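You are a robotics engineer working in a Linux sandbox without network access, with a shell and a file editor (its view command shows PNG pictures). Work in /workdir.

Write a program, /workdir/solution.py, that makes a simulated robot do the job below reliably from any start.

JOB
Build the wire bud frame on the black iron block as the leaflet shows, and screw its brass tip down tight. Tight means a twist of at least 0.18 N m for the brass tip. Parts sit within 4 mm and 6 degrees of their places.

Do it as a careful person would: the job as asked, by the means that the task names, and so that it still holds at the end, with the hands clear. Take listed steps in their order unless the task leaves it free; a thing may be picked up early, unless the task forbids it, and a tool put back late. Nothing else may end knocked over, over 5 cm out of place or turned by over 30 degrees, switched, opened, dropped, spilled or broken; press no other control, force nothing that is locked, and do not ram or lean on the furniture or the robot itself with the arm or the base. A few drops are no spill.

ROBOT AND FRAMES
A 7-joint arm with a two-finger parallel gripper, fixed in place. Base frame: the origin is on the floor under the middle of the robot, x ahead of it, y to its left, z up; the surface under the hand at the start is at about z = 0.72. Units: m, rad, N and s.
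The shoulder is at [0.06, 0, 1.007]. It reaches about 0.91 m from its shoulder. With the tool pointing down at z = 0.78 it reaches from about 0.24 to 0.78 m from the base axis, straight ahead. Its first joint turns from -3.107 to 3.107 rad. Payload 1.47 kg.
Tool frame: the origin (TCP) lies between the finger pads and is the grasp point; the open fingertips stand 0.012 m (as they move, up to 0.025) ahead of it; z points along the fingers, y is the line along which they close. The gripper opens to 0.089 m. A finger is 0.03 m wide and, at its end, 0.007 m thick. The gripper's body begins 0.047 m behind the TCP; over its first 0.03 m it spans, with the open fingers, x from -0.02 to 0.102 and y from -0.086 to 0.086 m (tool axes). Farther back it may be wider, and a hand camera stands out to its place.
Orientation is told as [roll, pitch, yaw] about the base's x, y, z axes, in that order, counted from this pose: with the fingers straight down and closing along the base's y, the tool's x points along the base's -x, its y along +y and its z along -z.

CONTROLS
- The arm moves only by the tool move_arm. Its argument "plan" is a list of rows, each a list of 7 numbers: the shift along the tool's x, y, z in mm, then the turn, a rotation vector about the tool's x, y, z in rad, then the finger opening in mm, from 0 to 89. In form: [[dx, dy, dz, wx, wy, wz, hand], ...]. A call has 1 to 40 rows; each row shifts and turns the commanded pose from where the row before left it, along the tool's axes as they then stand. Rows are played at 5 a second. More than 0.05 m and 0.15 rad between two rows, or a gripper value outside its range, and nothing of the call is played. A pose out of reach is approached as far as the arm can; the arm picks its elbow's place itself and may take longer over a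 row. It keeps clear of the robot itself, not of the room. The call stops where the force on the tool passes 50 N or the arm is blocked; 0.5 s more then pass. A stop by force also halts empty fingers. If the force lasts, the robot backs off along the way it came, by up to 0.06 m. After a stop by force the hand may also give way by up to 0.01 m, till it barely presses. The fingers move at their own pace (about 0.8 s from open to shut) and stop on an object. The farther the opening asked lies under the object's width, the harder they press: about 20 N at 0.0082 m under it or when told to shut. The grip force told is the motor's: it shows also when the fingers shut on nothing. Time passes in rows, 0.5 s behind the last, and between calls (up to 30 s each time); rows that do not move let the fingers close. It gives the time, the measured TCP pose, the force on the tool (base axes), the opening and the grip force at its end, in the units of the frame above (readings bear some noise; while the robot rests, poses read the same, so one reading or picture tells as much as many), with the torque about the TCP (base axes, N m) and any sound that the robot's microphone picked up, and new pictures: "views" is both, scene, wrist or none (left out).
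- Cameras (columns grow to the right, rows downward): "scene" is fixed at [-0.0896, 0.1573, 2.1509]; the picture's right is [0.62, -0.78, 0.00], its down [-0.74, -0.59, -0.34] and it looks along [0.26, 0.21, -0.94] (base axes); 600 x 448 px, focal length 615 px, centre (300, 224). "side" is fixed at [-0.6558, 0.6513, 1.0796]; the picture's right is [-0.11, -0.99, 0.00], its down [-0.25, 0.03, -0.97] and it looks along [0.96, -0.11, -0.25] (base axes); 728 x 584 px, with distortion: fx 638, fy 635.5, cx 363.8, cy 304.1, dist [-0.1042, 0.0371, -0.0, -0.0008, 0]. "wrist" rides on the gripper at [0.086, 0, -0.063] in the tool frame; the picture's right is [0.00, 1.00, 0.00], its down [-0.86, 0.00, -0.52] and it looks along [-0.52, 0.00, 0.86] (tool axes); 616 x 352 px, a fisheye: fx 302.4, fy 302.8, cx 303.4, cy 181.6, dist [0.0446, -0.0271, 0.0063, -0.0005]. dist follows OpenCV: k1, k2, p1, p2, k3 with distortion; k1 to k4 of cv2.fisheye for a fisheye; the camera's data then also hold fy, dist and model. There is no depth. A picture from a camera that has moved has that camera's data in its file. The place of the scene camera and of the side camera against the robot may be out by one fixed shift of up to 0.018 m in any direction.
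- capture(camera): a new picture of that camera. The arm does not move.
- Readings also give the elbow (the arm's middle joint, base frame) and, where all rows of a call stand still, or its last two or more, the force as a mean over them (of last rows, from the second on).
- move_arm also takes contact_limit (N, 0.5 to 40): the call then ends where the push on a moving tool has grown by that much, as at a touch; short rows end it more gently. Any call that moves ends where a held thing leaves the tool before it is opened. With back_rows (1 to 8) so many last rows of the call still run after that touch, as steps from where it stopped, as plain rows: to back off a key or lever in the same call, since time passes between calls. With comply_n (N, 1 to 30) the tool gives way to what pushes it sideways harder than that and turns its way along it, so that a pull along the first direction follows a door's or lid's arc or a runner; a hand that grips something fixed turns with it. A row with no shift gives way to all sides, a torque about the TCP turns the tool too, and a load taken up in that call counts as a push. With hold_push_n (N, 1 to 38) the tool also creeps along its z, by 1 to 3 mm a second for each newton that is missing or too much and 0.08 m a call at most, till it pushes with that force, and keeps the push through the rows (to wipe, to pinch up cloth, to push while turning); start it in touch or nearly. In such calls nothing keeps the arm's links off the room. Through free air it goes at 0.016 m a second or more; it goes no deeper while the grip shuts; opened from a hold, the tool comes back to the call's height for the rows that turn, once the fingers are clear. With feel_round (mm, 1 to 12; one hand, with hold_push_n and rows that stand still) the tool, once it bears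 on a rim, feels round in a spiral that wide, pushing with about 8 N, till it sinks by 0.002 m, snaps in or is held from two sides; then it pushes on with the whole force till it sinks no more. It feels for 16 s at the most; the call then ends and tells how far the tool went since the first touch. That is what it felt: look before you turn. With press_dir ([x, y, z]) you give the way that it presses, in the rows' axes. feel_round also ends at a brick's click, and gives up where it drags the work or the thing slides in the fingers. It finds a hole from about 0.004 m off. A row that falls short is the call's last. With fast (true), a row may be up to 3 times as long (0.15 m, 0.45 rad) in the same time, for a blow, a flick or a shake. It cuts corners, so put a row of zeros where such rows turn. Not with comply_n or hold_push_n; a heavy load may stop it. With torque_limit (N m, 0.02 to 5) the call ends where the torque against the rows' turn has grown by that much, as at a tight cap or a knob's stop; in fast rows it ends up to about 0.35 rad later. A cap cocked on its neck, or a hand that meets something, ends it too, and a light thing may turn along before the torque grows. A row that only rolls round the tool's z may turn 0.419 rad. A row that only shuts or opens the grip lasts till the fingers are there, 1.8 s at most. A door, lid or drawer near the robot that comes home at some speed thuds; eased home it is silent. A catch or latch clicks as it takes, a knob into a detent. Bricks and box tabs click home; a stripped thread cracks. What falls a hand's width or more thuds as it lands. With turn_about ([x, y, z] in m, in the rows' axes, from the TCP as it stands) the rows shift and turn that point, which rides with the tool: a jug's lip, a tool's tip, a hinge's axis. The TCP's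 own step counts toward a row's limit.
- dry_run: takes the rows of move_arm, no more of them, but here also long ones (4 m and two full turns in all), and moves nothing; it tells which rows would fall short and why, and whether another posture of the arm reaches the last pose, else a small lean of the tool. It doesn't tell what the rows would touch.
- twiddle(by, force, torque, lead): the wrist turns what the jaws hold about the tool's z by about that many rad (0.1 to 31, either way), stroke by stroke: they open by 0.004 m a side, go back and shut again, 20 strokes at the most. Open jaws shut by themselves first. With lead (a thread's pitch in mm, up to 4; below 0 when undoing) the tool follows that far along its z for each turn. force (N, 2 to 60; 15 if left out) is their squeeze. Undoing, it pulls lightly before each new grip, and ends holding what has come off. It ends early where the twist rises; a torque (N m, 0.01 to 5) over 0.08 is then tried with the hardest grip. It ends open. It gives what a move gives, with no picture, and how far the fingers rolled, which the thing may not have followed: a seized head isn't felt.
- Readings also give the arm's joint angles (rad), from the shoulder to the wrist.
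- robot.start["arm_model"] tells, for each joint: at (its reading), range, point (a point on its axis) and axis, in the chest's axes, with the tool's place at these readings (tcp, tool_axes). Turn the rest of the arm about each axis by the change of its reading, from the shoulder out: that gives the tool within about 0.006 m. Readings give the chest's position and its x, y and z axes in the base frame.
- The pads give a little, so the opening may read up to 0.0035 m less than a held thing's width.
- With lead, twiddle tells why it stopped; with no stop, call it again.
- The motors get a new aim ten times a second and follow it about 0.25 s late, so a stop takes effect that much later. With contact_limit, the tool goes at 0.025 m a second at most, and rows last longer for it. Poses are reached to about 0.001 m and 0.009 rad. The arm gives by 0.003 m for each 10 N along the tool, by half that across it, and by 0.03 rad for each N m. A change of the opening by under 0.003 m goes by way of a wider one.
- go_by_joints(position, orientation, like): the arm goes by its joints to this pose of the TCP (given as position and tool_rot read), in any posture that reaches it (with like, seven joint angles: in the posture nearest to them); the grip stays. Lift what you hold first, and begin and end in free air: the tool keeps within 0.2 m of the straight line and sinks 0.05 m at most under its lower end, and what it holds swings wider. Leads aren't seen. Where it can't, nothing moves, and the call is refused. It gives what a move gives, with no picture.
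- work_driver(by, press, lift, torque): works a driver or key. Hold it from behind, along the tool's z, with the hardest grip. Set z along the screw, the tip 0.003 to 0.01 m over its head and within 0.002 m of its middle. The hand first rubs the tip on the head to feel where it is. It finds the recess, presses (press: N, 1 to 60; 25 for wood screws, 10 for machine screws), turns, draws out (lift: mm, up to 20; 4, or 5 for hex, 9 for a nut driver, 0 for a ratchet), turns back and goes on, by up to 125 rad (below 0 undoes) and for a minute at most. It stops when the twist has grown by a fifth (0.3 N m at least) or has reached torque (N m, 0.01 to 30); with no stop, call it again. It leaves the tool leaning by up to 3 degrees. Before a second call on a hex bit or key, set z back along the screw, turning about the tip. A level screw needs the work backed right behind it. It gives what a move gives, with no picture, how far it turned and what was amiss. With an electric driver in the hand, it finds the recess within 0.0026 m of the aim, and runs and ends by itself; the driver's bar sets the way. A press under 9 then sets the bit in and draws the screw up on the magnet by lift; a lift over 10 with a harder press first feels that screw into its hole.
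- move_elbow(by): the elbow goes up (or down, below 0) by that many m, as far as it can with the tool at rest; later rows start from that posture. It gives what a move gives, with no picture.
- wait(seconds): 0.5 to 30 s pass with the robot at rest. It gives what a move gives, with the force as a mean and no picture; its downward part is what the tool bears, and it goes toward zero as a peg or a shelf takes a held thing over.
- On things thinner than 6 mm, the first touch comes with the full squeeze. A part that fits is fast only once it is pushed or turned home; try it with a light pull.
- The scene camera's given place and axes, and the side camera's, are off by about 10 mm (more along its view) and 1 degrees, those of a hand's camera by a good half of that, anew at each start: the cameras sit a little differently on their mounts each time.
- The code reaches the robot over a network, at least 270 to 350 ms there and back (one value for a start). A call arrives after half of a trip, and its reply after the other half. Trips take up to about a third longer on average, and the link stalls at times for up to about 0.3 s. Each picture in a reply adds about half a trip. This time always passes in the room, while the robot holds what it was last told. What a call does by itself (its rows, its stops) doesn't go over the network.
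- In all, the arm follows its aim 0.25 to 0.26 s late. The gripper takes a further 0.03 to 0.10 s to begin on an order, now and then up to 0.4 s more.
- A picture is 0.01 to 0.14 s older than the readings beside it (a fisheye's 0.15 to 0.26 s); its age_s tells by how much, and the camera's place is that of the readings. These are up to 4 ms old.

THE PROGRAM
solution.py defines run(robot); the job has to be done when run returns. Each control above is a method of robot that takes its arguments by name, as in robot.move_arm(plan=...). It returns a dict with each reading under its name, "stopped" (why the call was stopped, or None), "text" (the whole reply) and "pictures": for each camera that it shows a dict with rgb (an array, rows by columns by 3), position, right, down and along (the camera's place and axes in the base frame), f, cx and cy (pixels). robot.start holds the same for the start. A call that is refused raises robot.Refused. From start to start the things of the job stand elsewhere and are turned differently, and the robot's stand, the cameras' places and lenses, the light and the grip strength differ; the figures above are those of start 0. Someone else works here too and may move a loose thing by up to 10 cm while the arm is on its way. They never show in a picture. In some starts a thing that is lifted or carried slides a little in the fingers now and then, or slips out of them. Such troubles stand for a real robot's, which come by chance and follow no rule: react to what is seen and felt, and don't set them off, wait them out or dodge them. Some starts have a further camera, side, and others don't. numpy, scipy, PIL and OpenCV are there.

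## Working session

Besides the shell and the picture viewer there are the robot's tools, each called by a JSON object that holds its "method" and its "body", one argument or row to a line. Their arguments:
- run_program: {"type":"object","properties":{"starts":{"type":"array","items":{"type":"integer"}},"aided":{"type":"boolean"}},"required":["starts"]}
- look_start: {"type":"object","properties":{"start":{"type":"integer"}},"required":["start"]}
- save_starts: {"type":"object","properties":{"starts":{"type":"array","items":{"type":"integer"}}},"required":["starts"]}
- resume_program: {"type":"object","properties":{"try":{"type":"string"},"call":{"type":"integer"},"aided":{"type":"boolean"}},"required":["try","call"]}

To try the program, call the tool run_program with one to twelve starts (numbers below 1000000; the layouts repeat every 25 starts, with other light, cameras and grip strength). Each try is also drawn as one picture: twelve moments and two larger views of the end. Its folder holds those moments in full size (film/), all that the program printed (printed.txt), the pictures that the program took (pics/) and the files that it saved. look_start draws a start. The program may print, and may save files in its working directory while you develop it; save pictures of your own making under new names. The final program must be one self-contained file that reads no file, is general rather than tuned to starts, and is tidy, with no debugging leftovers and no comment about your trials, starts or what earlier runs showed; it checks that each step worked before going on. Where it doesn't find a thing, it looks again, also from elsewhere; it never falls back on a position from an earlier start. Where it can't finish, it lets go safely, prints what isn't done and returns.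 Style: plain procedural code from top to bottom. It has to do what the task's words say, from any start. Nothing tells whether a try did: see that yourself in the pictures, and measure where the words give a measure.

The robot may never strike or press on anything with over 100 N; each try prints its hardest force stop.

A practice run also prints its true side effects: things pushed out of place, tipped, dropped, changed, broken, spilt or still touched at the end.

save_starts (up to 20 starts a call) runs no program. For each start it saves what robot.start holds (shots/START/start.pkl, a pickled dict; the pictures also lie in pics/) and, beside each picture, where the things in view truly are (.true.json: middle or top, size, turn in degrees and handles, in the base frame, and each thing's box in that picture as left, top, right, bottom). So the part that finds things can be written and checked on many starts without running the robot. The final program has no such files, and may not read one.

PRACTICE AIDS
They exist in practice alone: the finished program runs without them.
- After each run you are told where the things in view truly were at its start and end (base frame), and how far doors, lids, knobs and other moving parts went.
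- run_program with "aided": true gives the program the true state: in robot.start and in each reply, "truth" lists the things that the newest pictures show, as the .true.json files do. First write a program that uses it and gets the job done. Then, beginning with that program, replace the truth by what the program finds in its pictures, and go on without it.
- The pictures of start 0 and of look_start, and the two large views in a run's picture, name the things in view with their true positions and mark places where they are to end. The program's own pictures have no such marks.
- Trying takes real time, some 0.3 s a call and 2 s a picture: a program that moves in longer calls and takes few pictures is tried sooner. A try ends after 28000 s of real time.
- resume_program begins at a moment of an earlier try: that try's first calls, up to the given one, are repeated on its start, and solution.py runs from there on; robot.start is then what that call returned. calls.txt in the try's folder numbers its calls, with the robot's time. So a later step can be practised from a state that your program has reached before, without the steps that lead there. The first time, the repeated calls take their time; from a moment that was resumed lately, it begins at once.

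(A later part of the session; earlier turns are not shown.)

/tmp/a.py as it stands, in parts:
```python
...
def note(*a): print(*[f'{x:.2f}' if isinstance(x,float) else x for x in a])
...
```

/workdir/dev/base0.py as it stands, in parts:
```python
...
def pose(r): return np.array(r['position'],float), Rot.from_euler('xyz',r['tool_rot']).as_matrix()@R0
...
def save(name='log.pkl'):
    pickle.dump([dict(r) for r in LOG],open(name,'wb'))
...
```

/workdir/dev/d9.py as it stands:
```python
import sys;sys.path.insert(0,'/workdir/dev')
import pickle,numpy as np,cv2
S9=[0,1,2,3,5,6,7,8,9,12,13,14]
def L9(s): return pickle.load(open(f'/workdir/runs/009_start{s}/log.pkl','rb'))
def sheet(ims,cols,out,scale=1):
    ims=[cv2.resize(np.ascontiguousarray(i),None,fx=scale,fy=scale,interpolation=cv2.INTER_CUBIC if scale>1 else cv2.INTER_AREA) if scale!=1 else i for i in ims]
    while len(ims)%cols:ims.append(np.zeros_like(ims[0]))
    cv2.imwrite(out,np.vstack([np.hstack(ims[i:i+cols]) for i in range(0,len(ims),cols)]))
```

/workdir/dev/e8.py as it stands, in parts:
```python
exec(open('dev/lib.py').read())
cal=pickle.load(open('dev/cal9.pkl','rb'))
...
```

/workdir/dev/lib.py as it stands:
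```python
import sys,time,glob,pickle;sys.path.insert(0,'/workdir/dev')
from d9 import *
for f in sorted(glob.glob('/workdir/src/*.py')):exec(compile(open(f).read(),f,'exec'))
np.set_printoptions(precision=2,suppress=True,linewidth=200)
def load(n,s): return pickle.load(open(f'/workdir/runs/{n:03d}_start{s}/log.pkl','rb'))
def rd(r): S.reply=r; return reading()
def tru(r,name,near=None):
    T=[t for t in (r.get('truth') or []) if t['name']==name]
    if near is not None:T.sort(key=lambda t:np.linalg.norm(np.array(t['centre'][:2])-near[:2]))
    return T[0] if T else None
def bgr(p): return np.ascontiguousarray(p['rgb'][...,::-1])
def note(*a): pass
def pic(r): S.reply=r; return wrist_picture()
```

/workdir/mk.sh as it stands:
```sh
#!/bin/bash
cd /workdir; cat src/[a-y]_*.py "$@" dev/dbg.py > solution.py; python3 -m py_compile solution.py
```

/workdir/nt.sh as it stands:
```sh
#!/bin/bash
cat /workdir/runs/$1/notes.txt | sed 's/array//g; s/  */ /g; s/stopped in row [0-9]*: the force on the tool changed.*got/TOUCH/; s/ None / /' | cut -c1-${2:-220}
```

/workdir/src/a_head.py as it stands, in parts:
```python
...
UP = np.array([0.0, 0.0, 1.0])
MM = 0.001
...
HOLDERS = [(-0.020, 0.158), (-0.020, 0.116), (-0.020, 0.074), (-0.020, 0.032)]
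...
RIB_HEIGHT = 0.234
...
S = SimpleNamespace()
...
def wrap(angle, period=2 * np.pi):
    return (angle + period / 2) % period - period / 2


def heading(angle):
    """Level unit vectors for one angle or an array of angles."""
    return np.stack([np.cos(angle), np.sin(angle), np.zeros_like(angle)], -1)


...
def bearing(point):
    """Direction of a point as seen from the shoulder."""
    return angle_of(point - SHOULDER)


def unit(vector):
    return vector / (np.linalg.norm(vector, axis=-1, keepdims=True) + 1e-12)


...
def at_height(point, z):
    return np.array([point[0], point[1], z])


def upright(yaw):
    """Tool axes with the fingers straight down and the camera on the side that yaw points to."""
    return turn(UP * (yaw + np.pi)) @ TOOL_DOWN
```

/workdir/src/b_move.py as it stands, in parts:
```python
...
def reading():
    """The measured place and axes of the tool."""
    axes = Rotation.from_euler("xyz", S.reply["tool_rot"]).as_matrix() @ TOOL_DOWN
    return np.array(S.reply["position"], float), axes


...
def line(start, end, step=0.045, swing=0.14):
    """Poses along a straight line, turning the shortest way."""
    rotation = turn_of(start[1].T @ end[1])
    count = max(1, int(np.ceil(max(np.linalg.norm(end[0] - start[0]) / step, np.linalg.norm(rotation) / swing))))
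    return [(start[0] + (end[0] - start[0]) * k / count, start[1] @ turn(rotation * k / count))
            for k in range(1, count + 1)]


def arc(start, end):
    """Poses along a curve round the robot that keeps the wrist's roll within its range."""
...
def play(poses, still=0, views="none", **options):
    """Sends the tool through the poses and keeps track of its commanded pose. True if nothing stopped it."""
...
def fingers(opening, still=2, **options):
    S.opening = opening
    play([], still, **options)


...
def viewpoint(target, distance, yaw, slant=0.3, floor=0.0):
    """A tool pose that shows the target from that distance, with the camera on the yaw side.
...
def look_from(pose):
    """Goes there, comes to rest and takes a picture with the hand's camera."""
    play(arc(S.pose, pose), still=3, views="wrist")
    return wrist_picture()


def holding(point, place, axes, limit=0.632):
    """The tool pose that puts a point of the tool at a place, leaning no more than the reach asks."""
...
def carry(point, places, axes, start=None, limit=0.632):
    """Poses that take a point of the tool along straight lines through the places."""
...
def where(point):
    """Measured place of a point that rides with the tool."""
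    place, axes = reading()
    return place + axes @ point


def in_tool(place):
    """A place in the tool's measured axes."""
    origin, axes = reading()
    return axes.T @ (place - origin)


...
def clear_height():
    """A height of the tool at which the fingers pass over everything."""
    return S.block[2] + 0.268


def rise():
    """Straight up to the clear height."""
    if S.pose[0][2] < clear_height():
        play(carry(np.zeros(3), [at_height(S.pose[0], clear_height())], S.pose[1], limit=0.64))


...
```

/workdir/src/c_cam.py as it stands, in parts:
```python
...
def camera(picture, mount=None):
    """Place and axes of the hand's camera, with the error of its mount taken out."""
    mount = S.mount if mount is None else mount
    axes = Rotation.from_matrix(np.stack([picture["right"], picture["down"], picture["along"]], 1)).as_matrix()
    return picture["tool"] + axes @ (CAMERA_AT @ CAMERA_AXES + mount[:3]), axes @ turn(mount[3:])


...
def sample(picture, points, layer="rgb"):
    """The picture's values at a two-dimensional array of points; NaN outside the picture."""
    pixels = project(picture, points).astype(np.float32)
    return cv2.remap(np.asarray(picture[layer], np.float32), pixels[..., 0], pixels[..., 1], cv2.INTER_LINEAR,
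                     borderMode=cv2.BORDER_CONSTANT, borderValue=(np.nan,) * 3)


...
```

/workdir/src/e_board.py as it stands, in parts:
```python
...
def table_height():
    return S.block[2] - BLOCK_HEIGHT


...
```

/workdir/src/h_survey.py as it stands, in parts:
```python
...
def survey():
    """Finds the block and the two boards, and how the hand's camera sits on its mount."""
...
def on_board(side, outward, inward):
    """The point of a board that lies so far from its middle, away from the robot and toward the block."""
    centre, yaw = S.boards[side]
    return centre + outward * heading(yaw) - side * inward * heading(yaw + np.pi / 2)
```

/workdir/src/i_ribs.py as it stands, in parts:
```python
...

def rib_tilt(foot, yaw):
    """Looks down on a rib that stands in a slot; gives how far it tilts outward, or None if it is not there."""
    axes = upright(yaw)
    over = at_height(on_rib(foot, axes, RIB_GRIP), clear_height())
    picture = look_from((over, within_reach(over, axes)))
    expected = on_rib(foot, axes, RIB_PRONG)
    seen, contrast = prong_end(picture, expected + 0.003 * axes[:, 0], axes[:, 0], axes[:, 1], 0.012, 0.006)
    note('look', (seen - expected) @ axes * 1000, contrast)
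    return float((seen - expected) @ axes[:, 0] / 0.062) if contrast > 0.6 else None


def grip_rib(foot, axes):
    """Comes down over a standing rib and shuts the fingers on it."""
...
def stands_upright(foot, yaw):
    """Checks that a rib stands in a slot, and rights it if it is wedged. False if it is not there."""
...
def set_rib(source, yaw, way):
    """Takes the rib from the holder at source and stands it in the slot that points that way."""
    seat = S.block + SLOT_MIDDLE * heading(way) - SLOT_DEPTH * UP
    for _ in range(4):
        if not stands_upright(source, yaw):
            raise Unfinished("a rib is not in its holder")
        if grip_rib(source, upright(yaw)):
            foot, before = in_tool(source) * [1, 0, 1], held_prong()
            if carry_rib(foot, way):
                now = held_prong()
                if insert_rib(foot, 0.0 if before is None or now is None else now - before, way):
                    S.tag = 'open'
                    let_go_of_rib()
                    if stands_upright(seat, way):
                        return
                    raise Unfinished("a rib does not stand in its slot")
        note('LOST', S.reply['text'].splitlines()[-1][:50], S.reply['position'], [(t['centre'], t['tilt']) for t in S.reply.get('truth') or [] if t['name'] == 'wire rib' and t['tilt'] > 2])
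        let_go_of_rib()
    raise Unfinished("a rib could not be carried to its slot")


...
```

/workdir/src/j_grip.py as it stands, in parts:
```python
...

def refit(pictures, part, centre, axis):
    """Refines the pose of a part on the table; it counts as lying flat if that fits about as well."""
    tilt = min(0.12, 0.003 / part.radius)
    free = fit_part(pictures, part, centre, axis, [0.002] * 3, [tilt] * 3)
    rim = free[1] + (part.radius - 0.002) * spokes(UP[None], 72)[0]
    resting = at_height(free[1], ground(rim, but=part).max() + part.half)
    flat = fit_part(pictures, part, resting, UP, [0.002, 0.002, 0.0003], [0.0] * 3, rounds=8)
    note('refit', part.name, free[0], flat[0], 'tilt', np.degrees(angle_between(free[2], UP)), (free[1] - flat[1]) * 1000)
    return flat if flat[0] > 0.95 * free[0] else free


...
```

View /workdir/v/a.png

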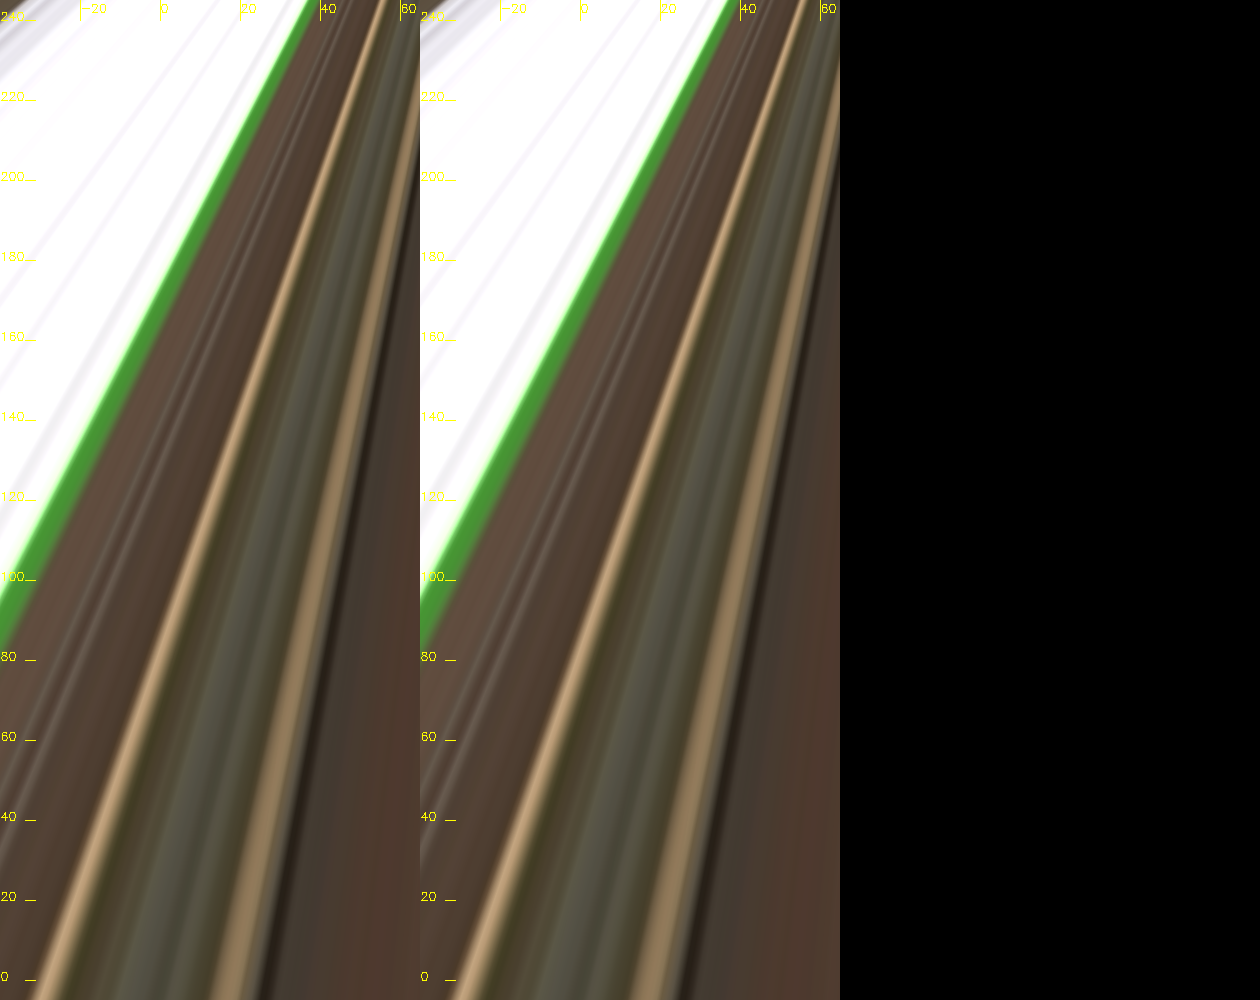

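```bash
cd /workdir && cat > dev/q1.py <<'EOF'
exec(open('dev/lib.py').read())
import warnings;warnings.simplefilter('ignore')
C=[]
rr,zz=np.meshgrid(np.arange(-40,65,.25)*MM,np.arange(245,-5,-.25)*MM)
for s in (0,2,6,8,12,13,14,18):
    L=load(17,s)
    st=L[20]['state'];vars(S).update(st)
    for i,r in enumerate(L[:100]):
        if not r.get('pictures') or 'wrist' not in r['pictures']:continue
        p=pic(r);eye=camera(p)[0]
        for side in(1,-1):
            for k,h in enumerate(HOLDERS):
                f=on_board(side,*h);y=S.boards[side][1]
                t=tru(r,'wire rib',f)
                if not t or np.linalg.norm(np.array(t['centre'][:2])-f[:2])>0.02 or t['tilt']>1:continue
                d=eye-(f+0.11*UP);n=abs(unit(d)@heading(y+np.pi/2))
                if n<0.4:continue
                pts=f+rr[::40,::40,None]*heading(y)+zz[::40,::40,None]*UP
                vis=np.isfinite(sample(p,pts)[...,0]).mean()
                if vis>0.5:C.append((n/np.linalg.norm(d)*vis,p,f,y))
C.sort(key=lambda c:-c[0]);print(len(C),[round(c[0],1) for c in C[:60:6]])
A=np.array([sample(p,f+rr[...,None]*heading(y)+zz[...,None]*UP) for _,p,f,y in C[:70]]);med=np.nanmedian(A,0)
out=[]
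for im in [med,A[0]]:
    im=np.ascontiguousarray(np.clip(np.nan_to_num(im)*1.5,0,255).astype(np.uint8)[...,::-1])
    for z in range(0,245,20):cv2.putText(im,str(z),(0,int((245-z)*4)),0,.4,(0,255,255));cv2.line(im,(25,int((245-z)*4)),(35,int((245-z)*4)),(0,255,255))
    for x in range(-20,65,20):cv2.putText(im,str(x),(int((x+40)*4),12),0,.4,(0,255,255));cv2.line(im,(int((x+40)*4),0),(int((x+40)*4),20),(0,255,255))
    out.append(im)
sheet(out,2,'v/a.png');np.save('v/ribmed.npy',med)
EOF
python3 dev/q1.py
```

```text
3 [np.float64(1.3)]
```

View /workdir/v/a.png

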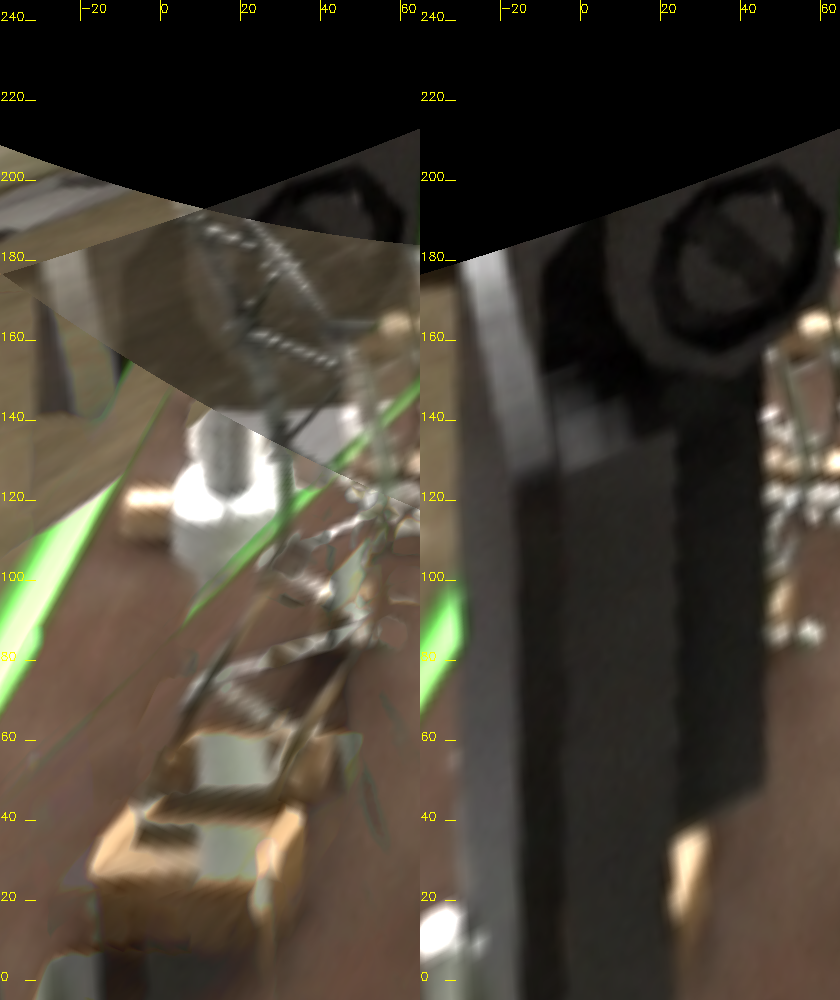

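```bash
cd /workdir && cat > dev/q2.py <<'EOF'
exec(open('dev/lib.py').read())
L=load(17,0);vars(S).update(L[20]['state'])
print(S.boards,S.block)
for i in (2,3,5,9,11,12):
    r=L[i]
    if r.get('pictures'):print(i,r['tag'],[(t['centre'],t['tilt'],t['yaw']) for t in r['truth'] if t['name']=='wire rib'][:3])
print([on_board(1,*h)*1000 for h in HOLDERS])
print([t for t in L[5]['truth'] if t['name']=='wire rib'][0])
EOF
python3 dev/q2.py
```

```text
{1: (array([0.06, 0.69, 0.73]), np.float64(0.7646231038650493)), -1: (array([0.47, 0.28, 0.73]), np.float64(0.7868927866149253))} [0.29 0.51 0.75]
2 None [([0.159, 0.568, 0.846], 2, 44.0), ([0.13, 0.598, 0.846], 2, 44.0), ([0.101, 0.629, 0.846], 2, 44.0)]
3 None [([0.159, 0.568, 0.846], 2, 44.0), ([0.13, 0.598, 0.846], 2, 44.0), ([0.101, 0.629, 0.846], 2, 44.0)]
5 None [([0.159, 0.568, 0.846], 2, 44.0), ([0.13, 0.598, 0.846], 2, 44.0), ([0.101, 0.629, 0.846], 2, 44.0)]
9 None [([0.159, 0.568, 0.846], 2, 44.0), ([0.13, 0.598, 0.846], 2, 44.0), ([0.101, 0.629, 0.846], 2, 44.0)]
11 over [([0.159, 0.568, 0.846], 2, 44.0), ([0.13, 0.598, 0.846], 2, 44.0), ([0.101, 0.629, 0.846], 2, 44.0)]
[array([153.85, 557.41, 729.05]), array([124.77, 587.72, 729.05]), array([ 95.7 , 618.03, 729.05]), array([ 66.62, 648.34, 729.05])]
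{'name': 'wire rib', 'centre': [0.159, 0.568, 0.846], 'size': [0.087, 0.003, 0.234], 'yaw': 44.0, 'tilt': 2, 'foot_top_z': [0.729, 0.963]}
```

```bash
cd /workdir && sed -i "s/or t\['tilt'\]>1:continue/or t['tilt']>2:continue\n                up=unit(UP+heading(y+np.pi\/2)*((np.array(t['centre'])-f)@heading(y+np.pi\/2))\/0.117)/; s/zz\[::40,::40,None\]\*UP/zz[::40,::40,None]*up/; s/vis,p,f,y))/vis,p,f,y,up))/; s/zz\[...,None\]\*UP) for _,p,f,y in/zz[...,None]*up) for _,p,f,y,up in/" dev/q1.py && python3 dev/q1.py
```

```text
629 [np.float64(2.4), np.float64(2.3), np.float64(2.3), np.float64(2.2), np.float64(2.1), np.float64(2.1), np.float64(2.0), np.float64(2.0), np.float64(2.0), np.float64(1.9)]
```

View /workdir/v/a.png

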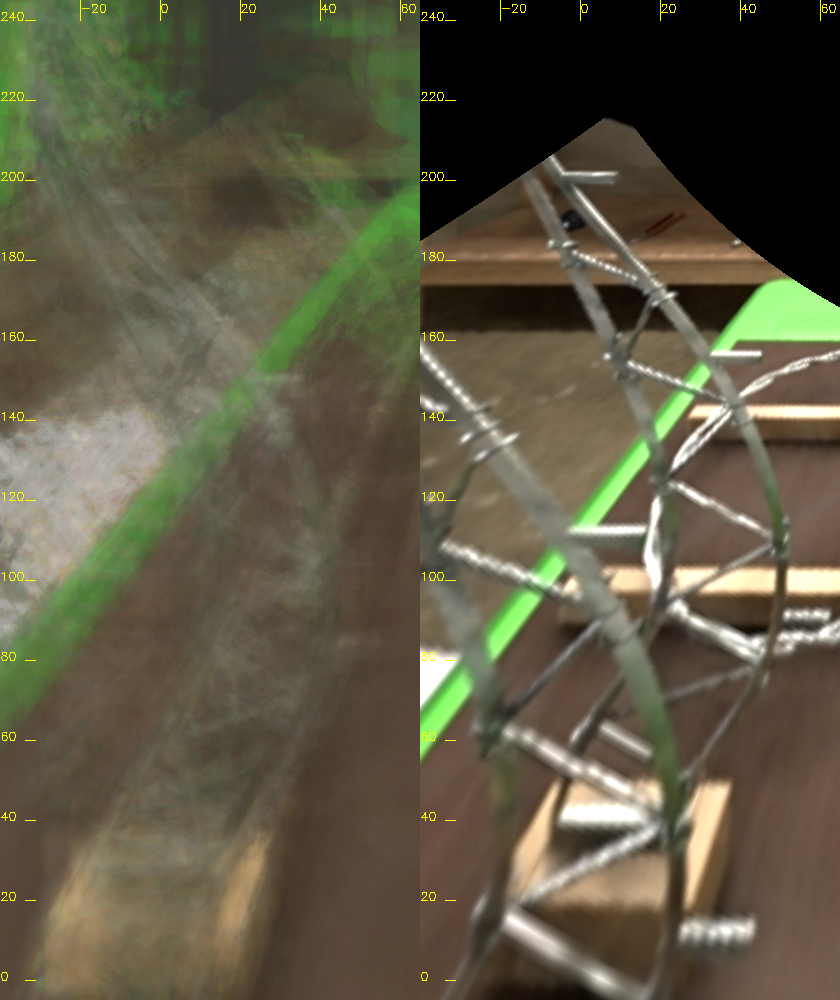

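```bash
cd /workdir && cat > dev/x7.py <<'EOF'
def run(robot):
    S.robot, S.reply, S.opening, S.mount, S.loose = robot, robot.start, 89.0, np.zeros(6), {}
    S.pose = reading()
    survey()
    rng = np.random.default_rng(int(abs(S.block[0]) * 1e6))
    ways = sorted(S.yaw + np.arange(8) * np.pi / 4, key=lambda way: wrap(way - bearing(S.block)))
    for side, way in ((1, ways[4]), (-1, ways[3])):
        first = int(rng.integers(0, 3))
        for k in range(first, first + 2):
            source, yaw = on_board(side, *HOLDERS[k]), S.boards[side][1]
            if k == first and first:
                for j in range(first):
                    set_rib(on_board(side, *HOLDERS[j]), yaw, (ways[4:] if side > 0 else ways[3::-1])[j])
            if k > first:
                break
            for attempt in range(3):
                if not stands_upright(source, yaw) or not grip_rib(source, upright(yaw)):
                    break
                foot = in_tool(source) * [1, 0, 1]
                high = S.block[2] + RIB_HEIGHT + 0.011
                poses = line(S.pose, (S.pose[0] + 0.024 * UP, S.pose[1]), 0.008)
                poses += carry(foot, [at_height(where(foot), high)], S.pose[1], poses[-1])
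                poses += arc(poses[-1], holding(foot, at_height(S.block + 0.068 * heading(way), high), upright(way)))
                n = int(rng.integers(5, 14))
                play(poses[:n])
                S.tag = 'drop'
                drop = where(foot)
                fingers(20.0, 6)
                rise()
                T = [t for t in S.reply.get('truth') or [] if t['name'] == 'wire rib']
                S.tag = 'wide'
                S.drop = drop
                target = at_height(drop, table_height() + 0.04)
                for turned in (1.3, 0.0, -1.3):
                    look_from(viewpoint(target, 0.44, bearing(target) + turned, 0.4, clear_height()))
                T = [t for t in S.reply['truth'] if t['name'] == 'wire rib' and t['tilt'] > 7 and np.linalg.norm(np.array(t['centre'][:2]) - drop[:2]) < 0.28]
                note('drop', side, k, n, drop * 1000, [(t['centre'], t['tilt'], t['yaw']) for t in T])
                if T:
                    S.tag = 'close'
                    c = np.array(T[0]['centre'])
                    for turned in (-1.2, 0.0, 1.2):
                        look_from(viewpoint(c, 0.30, bearing(c) + turned, 0.45, clear_height()))
                    break
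EOF
./mk.sh dev/x7.py
```

```text
(no output)
```

{"method": "run_program", "body": {
  "starts": [1,3,4,5,7,9,10,11],
  "aided": true
}}

```text
start 1: the program ran to its end; ended at 116 s after 34 calls; force stops 0; side effects: none; picture: runs/018_start1/film.png
truly, at the start (base frame, m): iron block middle [0.463, 0.337, 0.848], turned -54.0 degrees; wire rib middle [0.348, 0.447, 0.846], turned 44.0 degrees; wire rib middle [0.319, 0.477, 0.846], turned 44.0 degrees; wire rib middle [0.29, 0.507, 0.846], turned 44.0 degrees; wire rib middle [0.261, 0.537, 0.846], turned 44.0 degrees; wire rib middle [0.57, 0.233, 0.846], turned 43.0 degrees; wire rib middle [0.599, 0.202, 0.846], turned 43.0 degrees; wire rib middle [0.627, 0.171, 0.846], turned 43.0 degrees; wire rib middle [0.656, 0.14, 0.846], turned 43.0 degrees; woven wire band middle [0.184, 0.627, 0.74], turned -46.0 degrees; large twisted hoop middle [0.741, 0.061, 0.744], turned -47.0 degrees; small twisted hoop middle [0.184, 0.627, 0.744], turned -46.0 degrees; crown cup middle [0.734, 0.068, 0.74], turned -47.0 degrees; brass tip middle [0.751, 0.338, 0.738], turned -162.0 degrees; long piece of binding wire middle [0.469, 0.533, 0.721]; parts board middle [0.687, 0.119, 0.733], turned -47.0 degrees
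truly, at the end (base frame, m): iron block middle [0.463, 0.337, 0.848], turned -54.0 degrees; wire rib middle [0.391, 0.538, 0.735], turned -28.0 degrees; wire rib middle [0.317, 0.479, 0.846], turned 44.0 degrees; wire rib middle [0.29, 0.507, 0.846], turned 44.0 degrees; wire rib middle [0.26, 0.537, 0.846], turned 44.0 degrees; wire rib middle [0.506, 0.41, 0.725], turned 51.0 degrees; wire rib middle [0.599, 0.202, 0.846], turned 43.0 degrees; wire rib middle [0.627, 0.171, 0.846], turned 43.0 degrees; wire rib middle [0.656, 0.141, 0.846], turned 43.0 degrees; woven wire band middle [0.184, 0.627, 0.74], turned -46.0 degrees; large twisted hoop middle [0.741, 0.061, 0.744], turned -47.0 degrees; small twisted hoop middle [0.184, 0.627, 0.744], turned -46.0 degrees; crown cup middle [0.734, 0.068, 0.74], turned -47.0 degrees; brass tip middle [0.751, 0.338, 0.738], turned -162.0 degrees; leaflet middle [0.613, 0.593, 0.853], turned -50.0 degrees; long piece of binding wire middle [0.469, 0.533, 0.721]

start 3: the program ran to its end; ended at 220 s after 76 calls; force stops 0; side effects: none; picture: runs/018_start3/film.png
truly, at the start (base frame, m): iron block middle [0.298, 0.452, 0.848], turned -138.0 degrees; wire rib middle [0.23, 0.587, 0.846], turned 45.0 degrees; wire rib middle [0.2, 0.616, 0.846], turned 45.0 degrees; wire rib middle [0.171, 0.646, 0.846], turned 45.0 degrees; wire rib middle [0.141, 0.676, 0.846], turned 45.0 degrees; wire rib middle [0.41, 0.385, 0.846], turned 45.0 degrees; wire rib middle [0.44, 0.355, 0.846], turned 45.0 degrees; wire rib middle [0.469, 0.325, 0.846], turned 45.0 degrees; wire rib middle [0.499, 0.295, 0.846], turned 45.0 degrees; woven wire band middle [0.064, 0.765, 0.74], turned -45.0 degrees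; large twisted hoop middle [0.587, 0.218, 0.744], turned -45.0 degrees; small twisted hoop middle [0.064, 0.765, 0.744], turned -45.0 degrees; crown cup middle [0.507, 0.455, 0.738], turned 151.0 degrees; brass tip middle [0.763, 0.152, 0.738], turned 43.0 degrees; parts board middle [0.127, 0.701, 0.733], turned -45.0 degrees
truly, at the end (base frame, m): iron block middle [0.298, 0.452, 0.848], turned -138.0 degrees; wire rib middle [0.389, 0.516, 0.725], turned 38.0 degrees; wire rib middle [0.2, 0.617, 0.846], turned 45.0 degrees; wire rib middle [0.17, 0.647, 0.846], turned 45.0 degrees; wire rib middle [0.14, 0.676, 0.846], turned 45.0 degrees; wire rib middle [0.339, 0.488, 0.843], turned 42.0 degrees; wire rib middle [0.353, 0.446, 0.843], turned -3.0 degrees; wire rib middle [0.476, 0.318, 0.846], turned 45.0 degrees; wire rib middle [0.499, 0.296, 0.846], turned 45.0 degrees; woven wire band middle [0.064, 0.765, 0.74], turned -45.0 degrees; large twisted hoop middle [0.587, 0.218, 0.744], turned -45.0 degrees; small twisted hoop middle [0.064, 0.765, 0.744], turned -45.0 degrees; crown cup middle [0.507, 0.455, 0.738], turned 151.0 degrees; brass tip middle [0.763, 0.152, 0.738], turned 43.0 degrees; leaflet middle [0.488, 0.735, 0.853], turned -52.0 degrees; long piece of binding wire middle [0.328, 0.674, 0.721]

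start 4: the program ran to its end; ended at 222 s after 80 calls; force stops 0; side effects: none; picture: runs/018_start4/film.png
truly, at the start (base frame, m): iron block middle [0.594, 0.02, 0.848], turned -90.0 degrees; wire rib middle [0.551, 0.169, 0.846], turned -2.0 degrees; wire rib middle [0.553, 0.211, 0.846], turned -2.0 degrees; wire rib middle [0.554, 0.253, 0.846], turned -2.0 degrees; wire rib middle [0.556, 0.295, 0.846], turned -2.0 degrees; wire rib middle [0.563, -0.11, 0.846], turned -1.0 degrees; wire rib middle [0.563, -0.152, 0.846], turned -1.0 degrees; wire rib middle [0.562, -0.194, 0.846], turned -1.0 degrees; wire rib middle [0.561, -0.236, 0.846], turned -1.0 degrees; woven wire band middle [0.568, 0.412, 0.74], turned -92.0 degrees; large twisted hoop middle [0.567, -0.352, 0.744], turned -91.0 degrees; small twisted hoop middle [0.568, 0.412, 0.744], turned -92.0 degrees; crown cup middle [0.58, -0.528, 0.731], turned -71.0 degrees; brass tip middle [0.46, -0.533, 0.738], turned 49.0 degrees; long piece of binding wire middle [0.709, 0.145, 0.721]; parts board middle [0.565, 0.322, 0.733], turned -92.0 degrees
truly, at the end (base frame, m): iron block middle [0.594, 0.02, 0.848], turned -90.0 degrees; wire rib middle [0.635, 0.057, 0.843], turned 45.0 degrees; wire rib middle [0.594, 0.075, 0.843], turned 90.0 degrees; wire rib middle [0.7, 0.285, 0.729], turned -83.0 degrees; wire rib middle [0.556, 0.296, 0.846], turned -2.0 degrees; wire rib middle [0.649, 0.02, 0.843], turned 0.0 degrees; wire rib middle [0.636, -0.017, 0.843], turned -45.0 degrees; wire rib middle [0.676, -0.067, 0.73], turned -48.0 degrees; wire rib middle [0.561, -0.246, 0.846], turned -1.0 degrees; woven wire band middle [0.568, 0.412, 0.74], turned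 -92.0 degrees; large twisted hoop middle [0.567, -0.352, 0.744], turned -91.0 degrees; small twisted hoop middle [0.568, 0.412, 0.744], turned -92.0 degrees; crown cup middle [0.58, -0.528, 0.731], turned -71.0 degrees; brass tip middle [0.46, -0.533, 0.738], turned 49.0 degrees; leaflet middle [0.855, 0.056, 0.853], turned -92.0 degrees; long piece of binding wire middle [0.709, 0.145, 0.721]

start 5: the program ran to its end; ended at 134 s after 43 calls; force stops 0; side effects: none; picture: runs/018_start5/film.png
truly, at the start (base frame, m): iron block middle [0.632, 0.023, 0.848], turned -1.0 degrees; wire rib middle [0.668, 0.157, 0.846], turned 3.0 degrees; wire rib middle [0.665, 0.199, 0.846], turned 3.0 degrees; wire rib middle [0.663, 0.241, 0.846], turned 3.0 degrees; wire rib middle [0.66, 0.283, 0.846], turned 3.0 degrees; wire rib middle [0.665, -0.115, 0.846], turned 1.0 degrees; wire rib middle [0.666, -0.157, 0.846], turned 1.0 degrees; wire rib middle [0.666, -0.199, 0.846], turned 1.0 degrees; wire rib middle [0.667, -0.241, 0.846], turned 1.0 degrees; woven wire band middle [0.661, 0.401, 0.74], turned -87.0 degrees; large twisted hoop middle [0.676, -0.358, 0.744], turned -89.0 degrees; small twisted hoop middle [0.661, 0.401, 0.744], turned -87.0 degrees; crown cup middle [0.769, -0.118, 0.74], turned 49.0 degrees; brass tip middle [0.59, -0.134, 0.747], turned 97.0 degrees; parts board middle [0.675, -0.278, 0.733], turned -89.0 degrees
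truly, at the end (base frame, m): iron block middle [0.632, 0.023, 0.848], turned -1.0 degrees; wire rib middle [0.76, 0.203, 0.734], turned -67.0 degrees; wire rib middle [0.665, 0.201, 0.846], turned 3.0 degrees; wire rib middle [0.663, 0.241, 0.846], turned 3.0 degrees; wire rib middle [0.66, 0.283, 0.846], turned 3.0 degrees; wire rib middle [0.687, 0.021, 0.843], turned -1.0 degrees; wire rib middle [0.76, -0.08, 0.746], turned -49.0 degrees; wire rib middle [0.666, -0.199, 0.846], turned 1.0 degrees; wire rib middle [0.667, -0.241, 0.846], turned 1.0 degrees; woven wire band middle [0.661, 0.401, 0.74], turned -87.0 degrees; large twisted hoop middle [0.676, -0.358, 0.744], turned -89.0 degrees; small twisted hoop middle [0.661, 0.401, 0.744], turned -87.0 degrees; crown cup middle [0.769, -0.118, 0.74], turned 49.0 degrees; brass tip middle [0.59, -0.134, 0.747], turned 97.0 degrees; leaflet middle [0.939, 0.064, 0.853], turned -95.0 degrees; long piece of binding wire middle [0.809, 0.145, 0.721]

start 7: the program ran to its end; ended at 197 s after 69 calls; force stops 0; side effects: none; picture: runs/018_start7/film.png
truly, at the start (base frame, m): iron block middle [0.656, -0.031, 0.848], turned -96.0 degrees; wire rib middle [0.621, 0.106, 0.846], turned 0.0 degrees; wire rib middle [0.621, 0.148, 0.846], turned 0.0 degrees; wire rib middle [0.621, 0.19, 0.846], turned 0.0 degrees; wire rib middle [0.621, 0.232, 0.846], turned 0.0 degrees; wire rib middle [0.621, -0.168, 0.846], turned 0.0 degrees; wire rib middle [0.621, -0.21, 0.846], turned 0.0 degrees; wire rib middle [0.621, -0.252, 0.846], turned 0.0 degrees; wire rib middle [0.621, -0.294, 0.846], turned 0.0 degrees; woven wire band middle [0.629, 0.35, 0.74], turned -90.0 degrees; large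 twisted hoop middle [0.629, -0.41, 0.744], turned -90.0 degrees; small twisted hoop middle [0.629, 0.35, 0.744], turned -90.0 degrees; crown cup middle [0.599, -0.588, 0.731], turned 56.0 degrees; brass tip middle [0.591, -0.513, 0.747], turned 5.0 degrees; parts board middle [0.629, -0.33, 0.733], turned -90.0 degrees
truly, at the end (base frame, m): iron block middle [0.656, -0.031, 0.848], turned -96.0 degrees; wire rib middle [0.699, 0.004, 0.843], turned 39.0 degrees; wire rib middle [0.662, 0.024, 0.843], turned 84.0 degrees; wire rib middle [0.622, 0.223, 0.857], turned 20.0 degrees; wire rib middle [0.621, 0.235, 0.846], turned 0.0 degrees; wire rib middle [0.636, -0.171, 0.85], turned -1.0 degrees; wire rib middle [0.621, -0.209, 0.846], turned 0.0 degrees; wire rib middle [0.621, -0.251, 0.846], turned 0.0 degrees; wire rib middle [0.621, -0.293, 0.846], turned 0.0 degrees; woven wire band middle [0.629, 0.35, 0.74], turned -90.0 degrees; large twisted hoop middle [0.629, -0.41, 0.744], turned -90.0 degrees; small twisted hoop middle [0.629, 0.35, 0.744], turned -90.0 degrees; crown cup middle [0.599, -0.588, 0.731], turned 56.0 degrees; brass tip middle [0.591, -0.513, 0.747], turned 5.0 degrees; leaflet middle [0.87, 0.012, 0.853], turned -91.0 degrees; parts board middle [0.629, -0.33, 0.733], turned -90.0 degrees
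truly, parts that move: long hooked wire end tip turns from 0 (shut) to 178 (open) degrees: 0 at the start, 0 to 0 on the way, 0 at the end

start 9: the program ran to its end; ended at 242 s after 85 calls; force stops 0; side effects: none; picture: runs/018_start9/film.png
truly, at the start (base frame, m): iron block middle [0.393, 0.474, 0.848], turned -38.0 degrees; wire rib middle [0.276, 0.584, 0.846], turned 46.0 degrees; wire rib middle [0.246, 0.614, 0.846], turned 46.0 degrees; wire rib middle [0.215, 0.643, 0.846], turned 46.0 degrees; wire rib middle [0.185, 0.672, 0.846], turned 46.0 degrees; wire rib middle [0.487, 0.391, 0.846], turned 45.0 degrees; wire rib middle [0.517, 0.362, 0.846], turned 45.0 degrees; wire rib middle [0.546, 0.332, 0.846], turned 45.0 degrees; wire rib middle [0.576, 0.302, 0.846], turned 45.0 degrees; woven wire band middle [0.106, 0.759, 0.74], turned -44.0 degrees; large twisted hoop middle [0.664, 0.225, 0.744], turned -45.0 degrees; small twisted hoop middle [0.106, 0.759, 0.744], turned -44.0 degrees; crown cup middle [0.519, 0.198, 0.735], turned 129.0 degrees; brass tip middle [0.567, 0.141, 0.738], turned 134.0 degrees; parts board middle [0.607, 0.282, 0.733], turned -45.0 degrees
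truly, at the end (base frame, m): iron block middle [0.393, 0.474, 0.848], turned -38.0 degrees; wire rib middle [0.387, 0.529, 0.843], turned 97.0 degrees; wire rib middle [0.35, 0.508, 0.843], turned 142.0 degrees; wire rib middle [0.341, 0.673, 0.732], turned 110.0 degrees; wire rib middle [0.185, 0.672, 0.846], turned 46.0 degrees; wire rib middle [0.427, 0.517, 0.843], turned 51.0 degrees; wire rib middle [0.448, 0.481, 0.843], turned 7.0 degrees; wire rib middle [0.636, 0.455, 0.729], turned 125.0 degrees; wire rib middle [0.576, 0.302, 0.846], turned 45.0 degrees; woven wire band middle [0.106, 0.759, 0.74], turned -44.0 degrees; large twisted hoop middle [0.664, 0.225, 0.744], turned -45.0 degrees; small twisted hoop middle [0.106, 0.759, 0.744], turned -44.0 degrees; crown cup middle [0.519, 0.198, 0.735], turned 129.0 degrees; brass tip middle [0.567, 0.141, 0.738], turned 134.0 degrees; leaflet middle [0.54, 0.742, 0.853], turned -37.0 degrees; wire S-hook middle [0.721, 0.424, 0.722], turned 70.0 degrees

start 10: the program ran to its end; ended at 264 s after 95 calls; force stops 0; side effects: none; picture: runs/018_start10/film.png
truly, at the start (base frame, m): iron block middle [0.571, 0.017, 0.848], turned -16.0 degrees; wire rib middle [0.567, 0.16, 0.846], turned -2.0 degrees; wire rib middle [0.568, 0.202, 0.846], turned -2.0 degrees; wire rib middle [0.57, 0.244, 0.846], turned -2.0 degrees; wire rib middle [0.571, 0.286, 0.846], turned -2.0 degrees; wire rib middle [0.578, -0.142, 0.846], turned -2.0 degrees; wire rib middle [0.577, -0.184, 0.846], turned -2.0 degrees; wire rib middle [0.575, -0.226, 0.846], turned -2.0 degrees; wire rib middle [0.574, -0.268, 0.846], turned -2.0 degrees; woven wire band middle [0.584, 0.403, 0.74], turned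 -92.0 degrees; large twisted hoop middle [0.578, -0.385, 0.744], turned -92.0 degrees; small twisted hoop middle [0.584, 0.403, 0.744], turned -92.0 degrees; crown cup middle [0.569, -0.511, 0.736], turned -64.0 degrees; brass tip middle [0.504, -0.181, 0.747], turned 171.0 degrees; parts board middle [0.581, -0.305, 0.733], turned -92.0 degrees; wire S-hook middle [0.75, -0.34, 0.722], turned 75.0 degrees
truly, at the end (base frame, m): iron block middle [0.571, 0.017, 0.848], turned -16.0 degrees; wire rib middle [0.617, 0.046, 0.843], turned 29.0 degrees; wire rib middle [0.586, 0.07, 0.843], turned 74.0 degrees; wire rib middle [0.721, 0.188, 0.776], turned 9.0 degrees; wire rib middle [0.571, 0.286, 0.846], turned -2.0 degrees; wire rib middle [0.623, -0.001, 0.843], turned -16.0 degrees; wire rib middle [0.598, -0.031, 0.843], turned -61.0 degrees; wire rib middle [0.575, -0.232, 0.846], turned -1.0 degrees; wire rib middle [0.574, -0.267, 0.846], turned -2.0 degrees; woven wire band middle [0.584, 0.403, 0.74], turned -92.0 degrees; large twisted hoop middle [0.578, -0.385, 0.744], turned -92.0 degrees; small twisted hoop middle [0.584, 0.403, 0.744], turned -92.0 degrees; crown cup middle [0.569, -0.511, 0.736], turned -64.0 degrees; brass tip middle [0.504, -0.181, 0.747], turned 171.0 degrees; parts board middle [0.581, -0.305, 0.733], turned -92.0 degrees; wire S-hook middle [0.75, -0.34, 0.722], turned 75.0 degrees

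start 11: the program ran to its end; ended at 192 s after 73 calls; force stops 0; side effects: bud side on the floor; picture: runs/018_start11/film.png
truly, at the start (base frame, m): iron block middle [0.395, 0.419, 0.848], turned -38.0 degrees; wire rib middle [0.293, 0.514, 0.846], turned 45.0 degrees; wire rib middle [0.264, 0.544, 0.846], turned 45.0 degrees; wire rib middle [0.234, 0.574, 0.846], turned 45.0 degrees; wire rib middle [0.204, 0.603, 0.846], turned 45.0 degrees; wire rib middle [0.487, 0.321, 0.846], turned 45.0 degrees; wire rib middle [0.517, 0.291, 0.846], turned 45.0 degrees; wire rib middle [0.546, 0.261, 0.846], turned 45.0 degrees; wire rib middle [0.576, 0.231, 0.846], turned 45.0 degrees; woven wire band middle [0.127, 0.692, 0.74], turned -45.0 degrees; large twisted hoop middle [0.664, 0.155, 0.744], turned -45.0 degrees; small twisted hoop middle [0.127, 0.692, 0.744], turned -45.0 degrees; crown cup middle [0.721, 0.013, 0.731], turned 58.0 degrees; brass tip middle [0.66, 0.351, 0.738], turned -93.0 degrees; long piece of binding wire middle [0.399, 0.603, 0.721]; parts board middle [0.19, 0.629, 0.733], turned -45.0 degrees
truly, at the end (base frame, m): iron block middle [0.395, 0.419, 0.848], turned -38.0 degrees; wire rib middle [0.429, 0.463, 0.843], turned 52.0 degrees; wire rib middle [0.391, 0.474, 0.843], turned 97.0 degrees; wire rib middle [-0.039, 0.374, 0.007], turned -27.0 degrees; wire rib middle [0.204, 0.604, 0.846], turned 45.0 degrees; wire rib middle [0.45, 0.424, 0.843], turned 7.0 degrees; wire rib middle [0.419, 0.364, 0.752], turned 52.0 degrees; wire rib middle [0.546, 0.262, 0.846], turned 45.0 degrees; wire rib middle [0.576, 0.232, 0.846], turned 45.0 degrees; woven wire band middle [0.127, 0.692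, 0.74], turned -45.0 degrees; large twisted hoop middle [0.664, 0.155, 0.744], turned -45.0 degrees; small twisted hoop middle [0.127, 0.692, 0.744], turned -45.0 degrees; crown cup middle [0.721, 0.013, 0.731], turned 58.0 degrees; brass tip middle [0.66, 0.351, 0.738], turned -93.0 degrees; long piece of binding wire middle [0.399, 0.603, 0.721]; leaflet middle [0.571, 0.668, 0.853], turned -35.0 degrees
```

```bash
cd /workdir && for s in 1 3 4 5 7 9 10 11; do ./nt.sh 018_start$s 170 | grep drop | sed "s/^/$s /"; done; cat > dev/q1.py <<'EOF'
exec(open('dev/lib.py').read())
ims=[]
for s in (1,3,4,5,7,9,10,11):
    L=load(18,s)
    idx=[i for i,r in enumerate(L) if r['tag']=='close' and r.get('pictures') and r['stack'][1]=='look_from' and r['stack'][2:3]!=['rib_tilt']]
    for i in idx[::3]:
        im=bgr(L[i]['pictures']['wrist']).copy();cv2.putText(im,f'{s}:{i}',(5,25),0,.9,(0,255,255),2);ims.append(im)
print(len(ims))
sheet(ims,4,'v/a.png',0.7)
EOF
python3 dev/q1.py
```

```text
1 [20|73] drop 1 0 9 [342.91 435.19 925.65] [([0.391, 0.538, 0.735], 99, -28.0)]
1 [31|106] drop -1 0 13 [546.73 299.31 993.67] [([0.506, 0.41, 0.725], 88, 51.0)]
3 [21|78] drop 1 0 10 [223.25 574.92 961.94] []
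3 [30|102] drop 1 0 6 [222.73 575.73 824.19] []
3 [38|126] drop 1 0 13 [250.85 557.29 995.17] [([0.389, 0.516, 0.725], 88, 38.0)]
3 [73|210] drop -1 2 11 [463.18 312.72 993.9 ] [([0.389, 0.516, 0.725], 88, 38.0)]
4 [46|133] drop 1 2 12 [558.25 224.7 994.35] [([0.7, 0.285, 0.729], 92, -83.0)]
4 [77|212] drop -1 2 12 [ 573.28 -166.99 993.22] [([0.676, -0.067, 0.73], 97, -48.0)]
5 [19|70] drop 1 0 7 [653.52 152.75 857.64] [([0.76, 0.203, 0.734], 99, -67.0)]
5 [40|124] drop -1 1 10 [ 652.85 -160.35 994.34] [([0.76, -0.08, 0.746], 97, -49.0)]
7 [40|122] drop 1 2 11 [607.35 187.63 996.24] []
7 [55|156] drop 1 2 8 [608.75 184.57 888.93] [([0.622, 0.223, 0.857], 19, 20.0)]
7 [66|188] drop -1 0 11 [ 610.54 -173.45 997.7 ] [([0.636, -0.171, 0.85], 8, -1.0)]
9 [41|126] drop 1 2 7 [210.68 632.53 854.83] []
9 [49|149] drop 1 2 7 [211.5 629.17 856.74] [([0.341, 0.673, 0.732], 98, 110.0)]
9 [82|233] drop -1 2 13 [515.07 391.99 994.34] [([0.636, 0.455, 0.729], 92, 125.0)]
10 [45|131] drop 1 2 13 [592.81 167.77 994.7 ] [([0.721, 0.188, 0.776], 68, 9.0)]
10 [79|216] drop -1 2 11 [ 563.49 -228.61 994.41] []
10 [87|240] drop -1 2 10 [ 564.41 -231.08 962.4 ] []
10 [95|264] drop -1 2 8 [ 562.83 -230.19 890.1 ] []
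11 [42|121] drop 1 2 8 [229.3 562.19 889.4 ] []
11 [70|182] drop -1 1 8 [511.42 280.45 893.2 ] [([0.419, 0.364, 0.752], 89, 52.0)]
14
```

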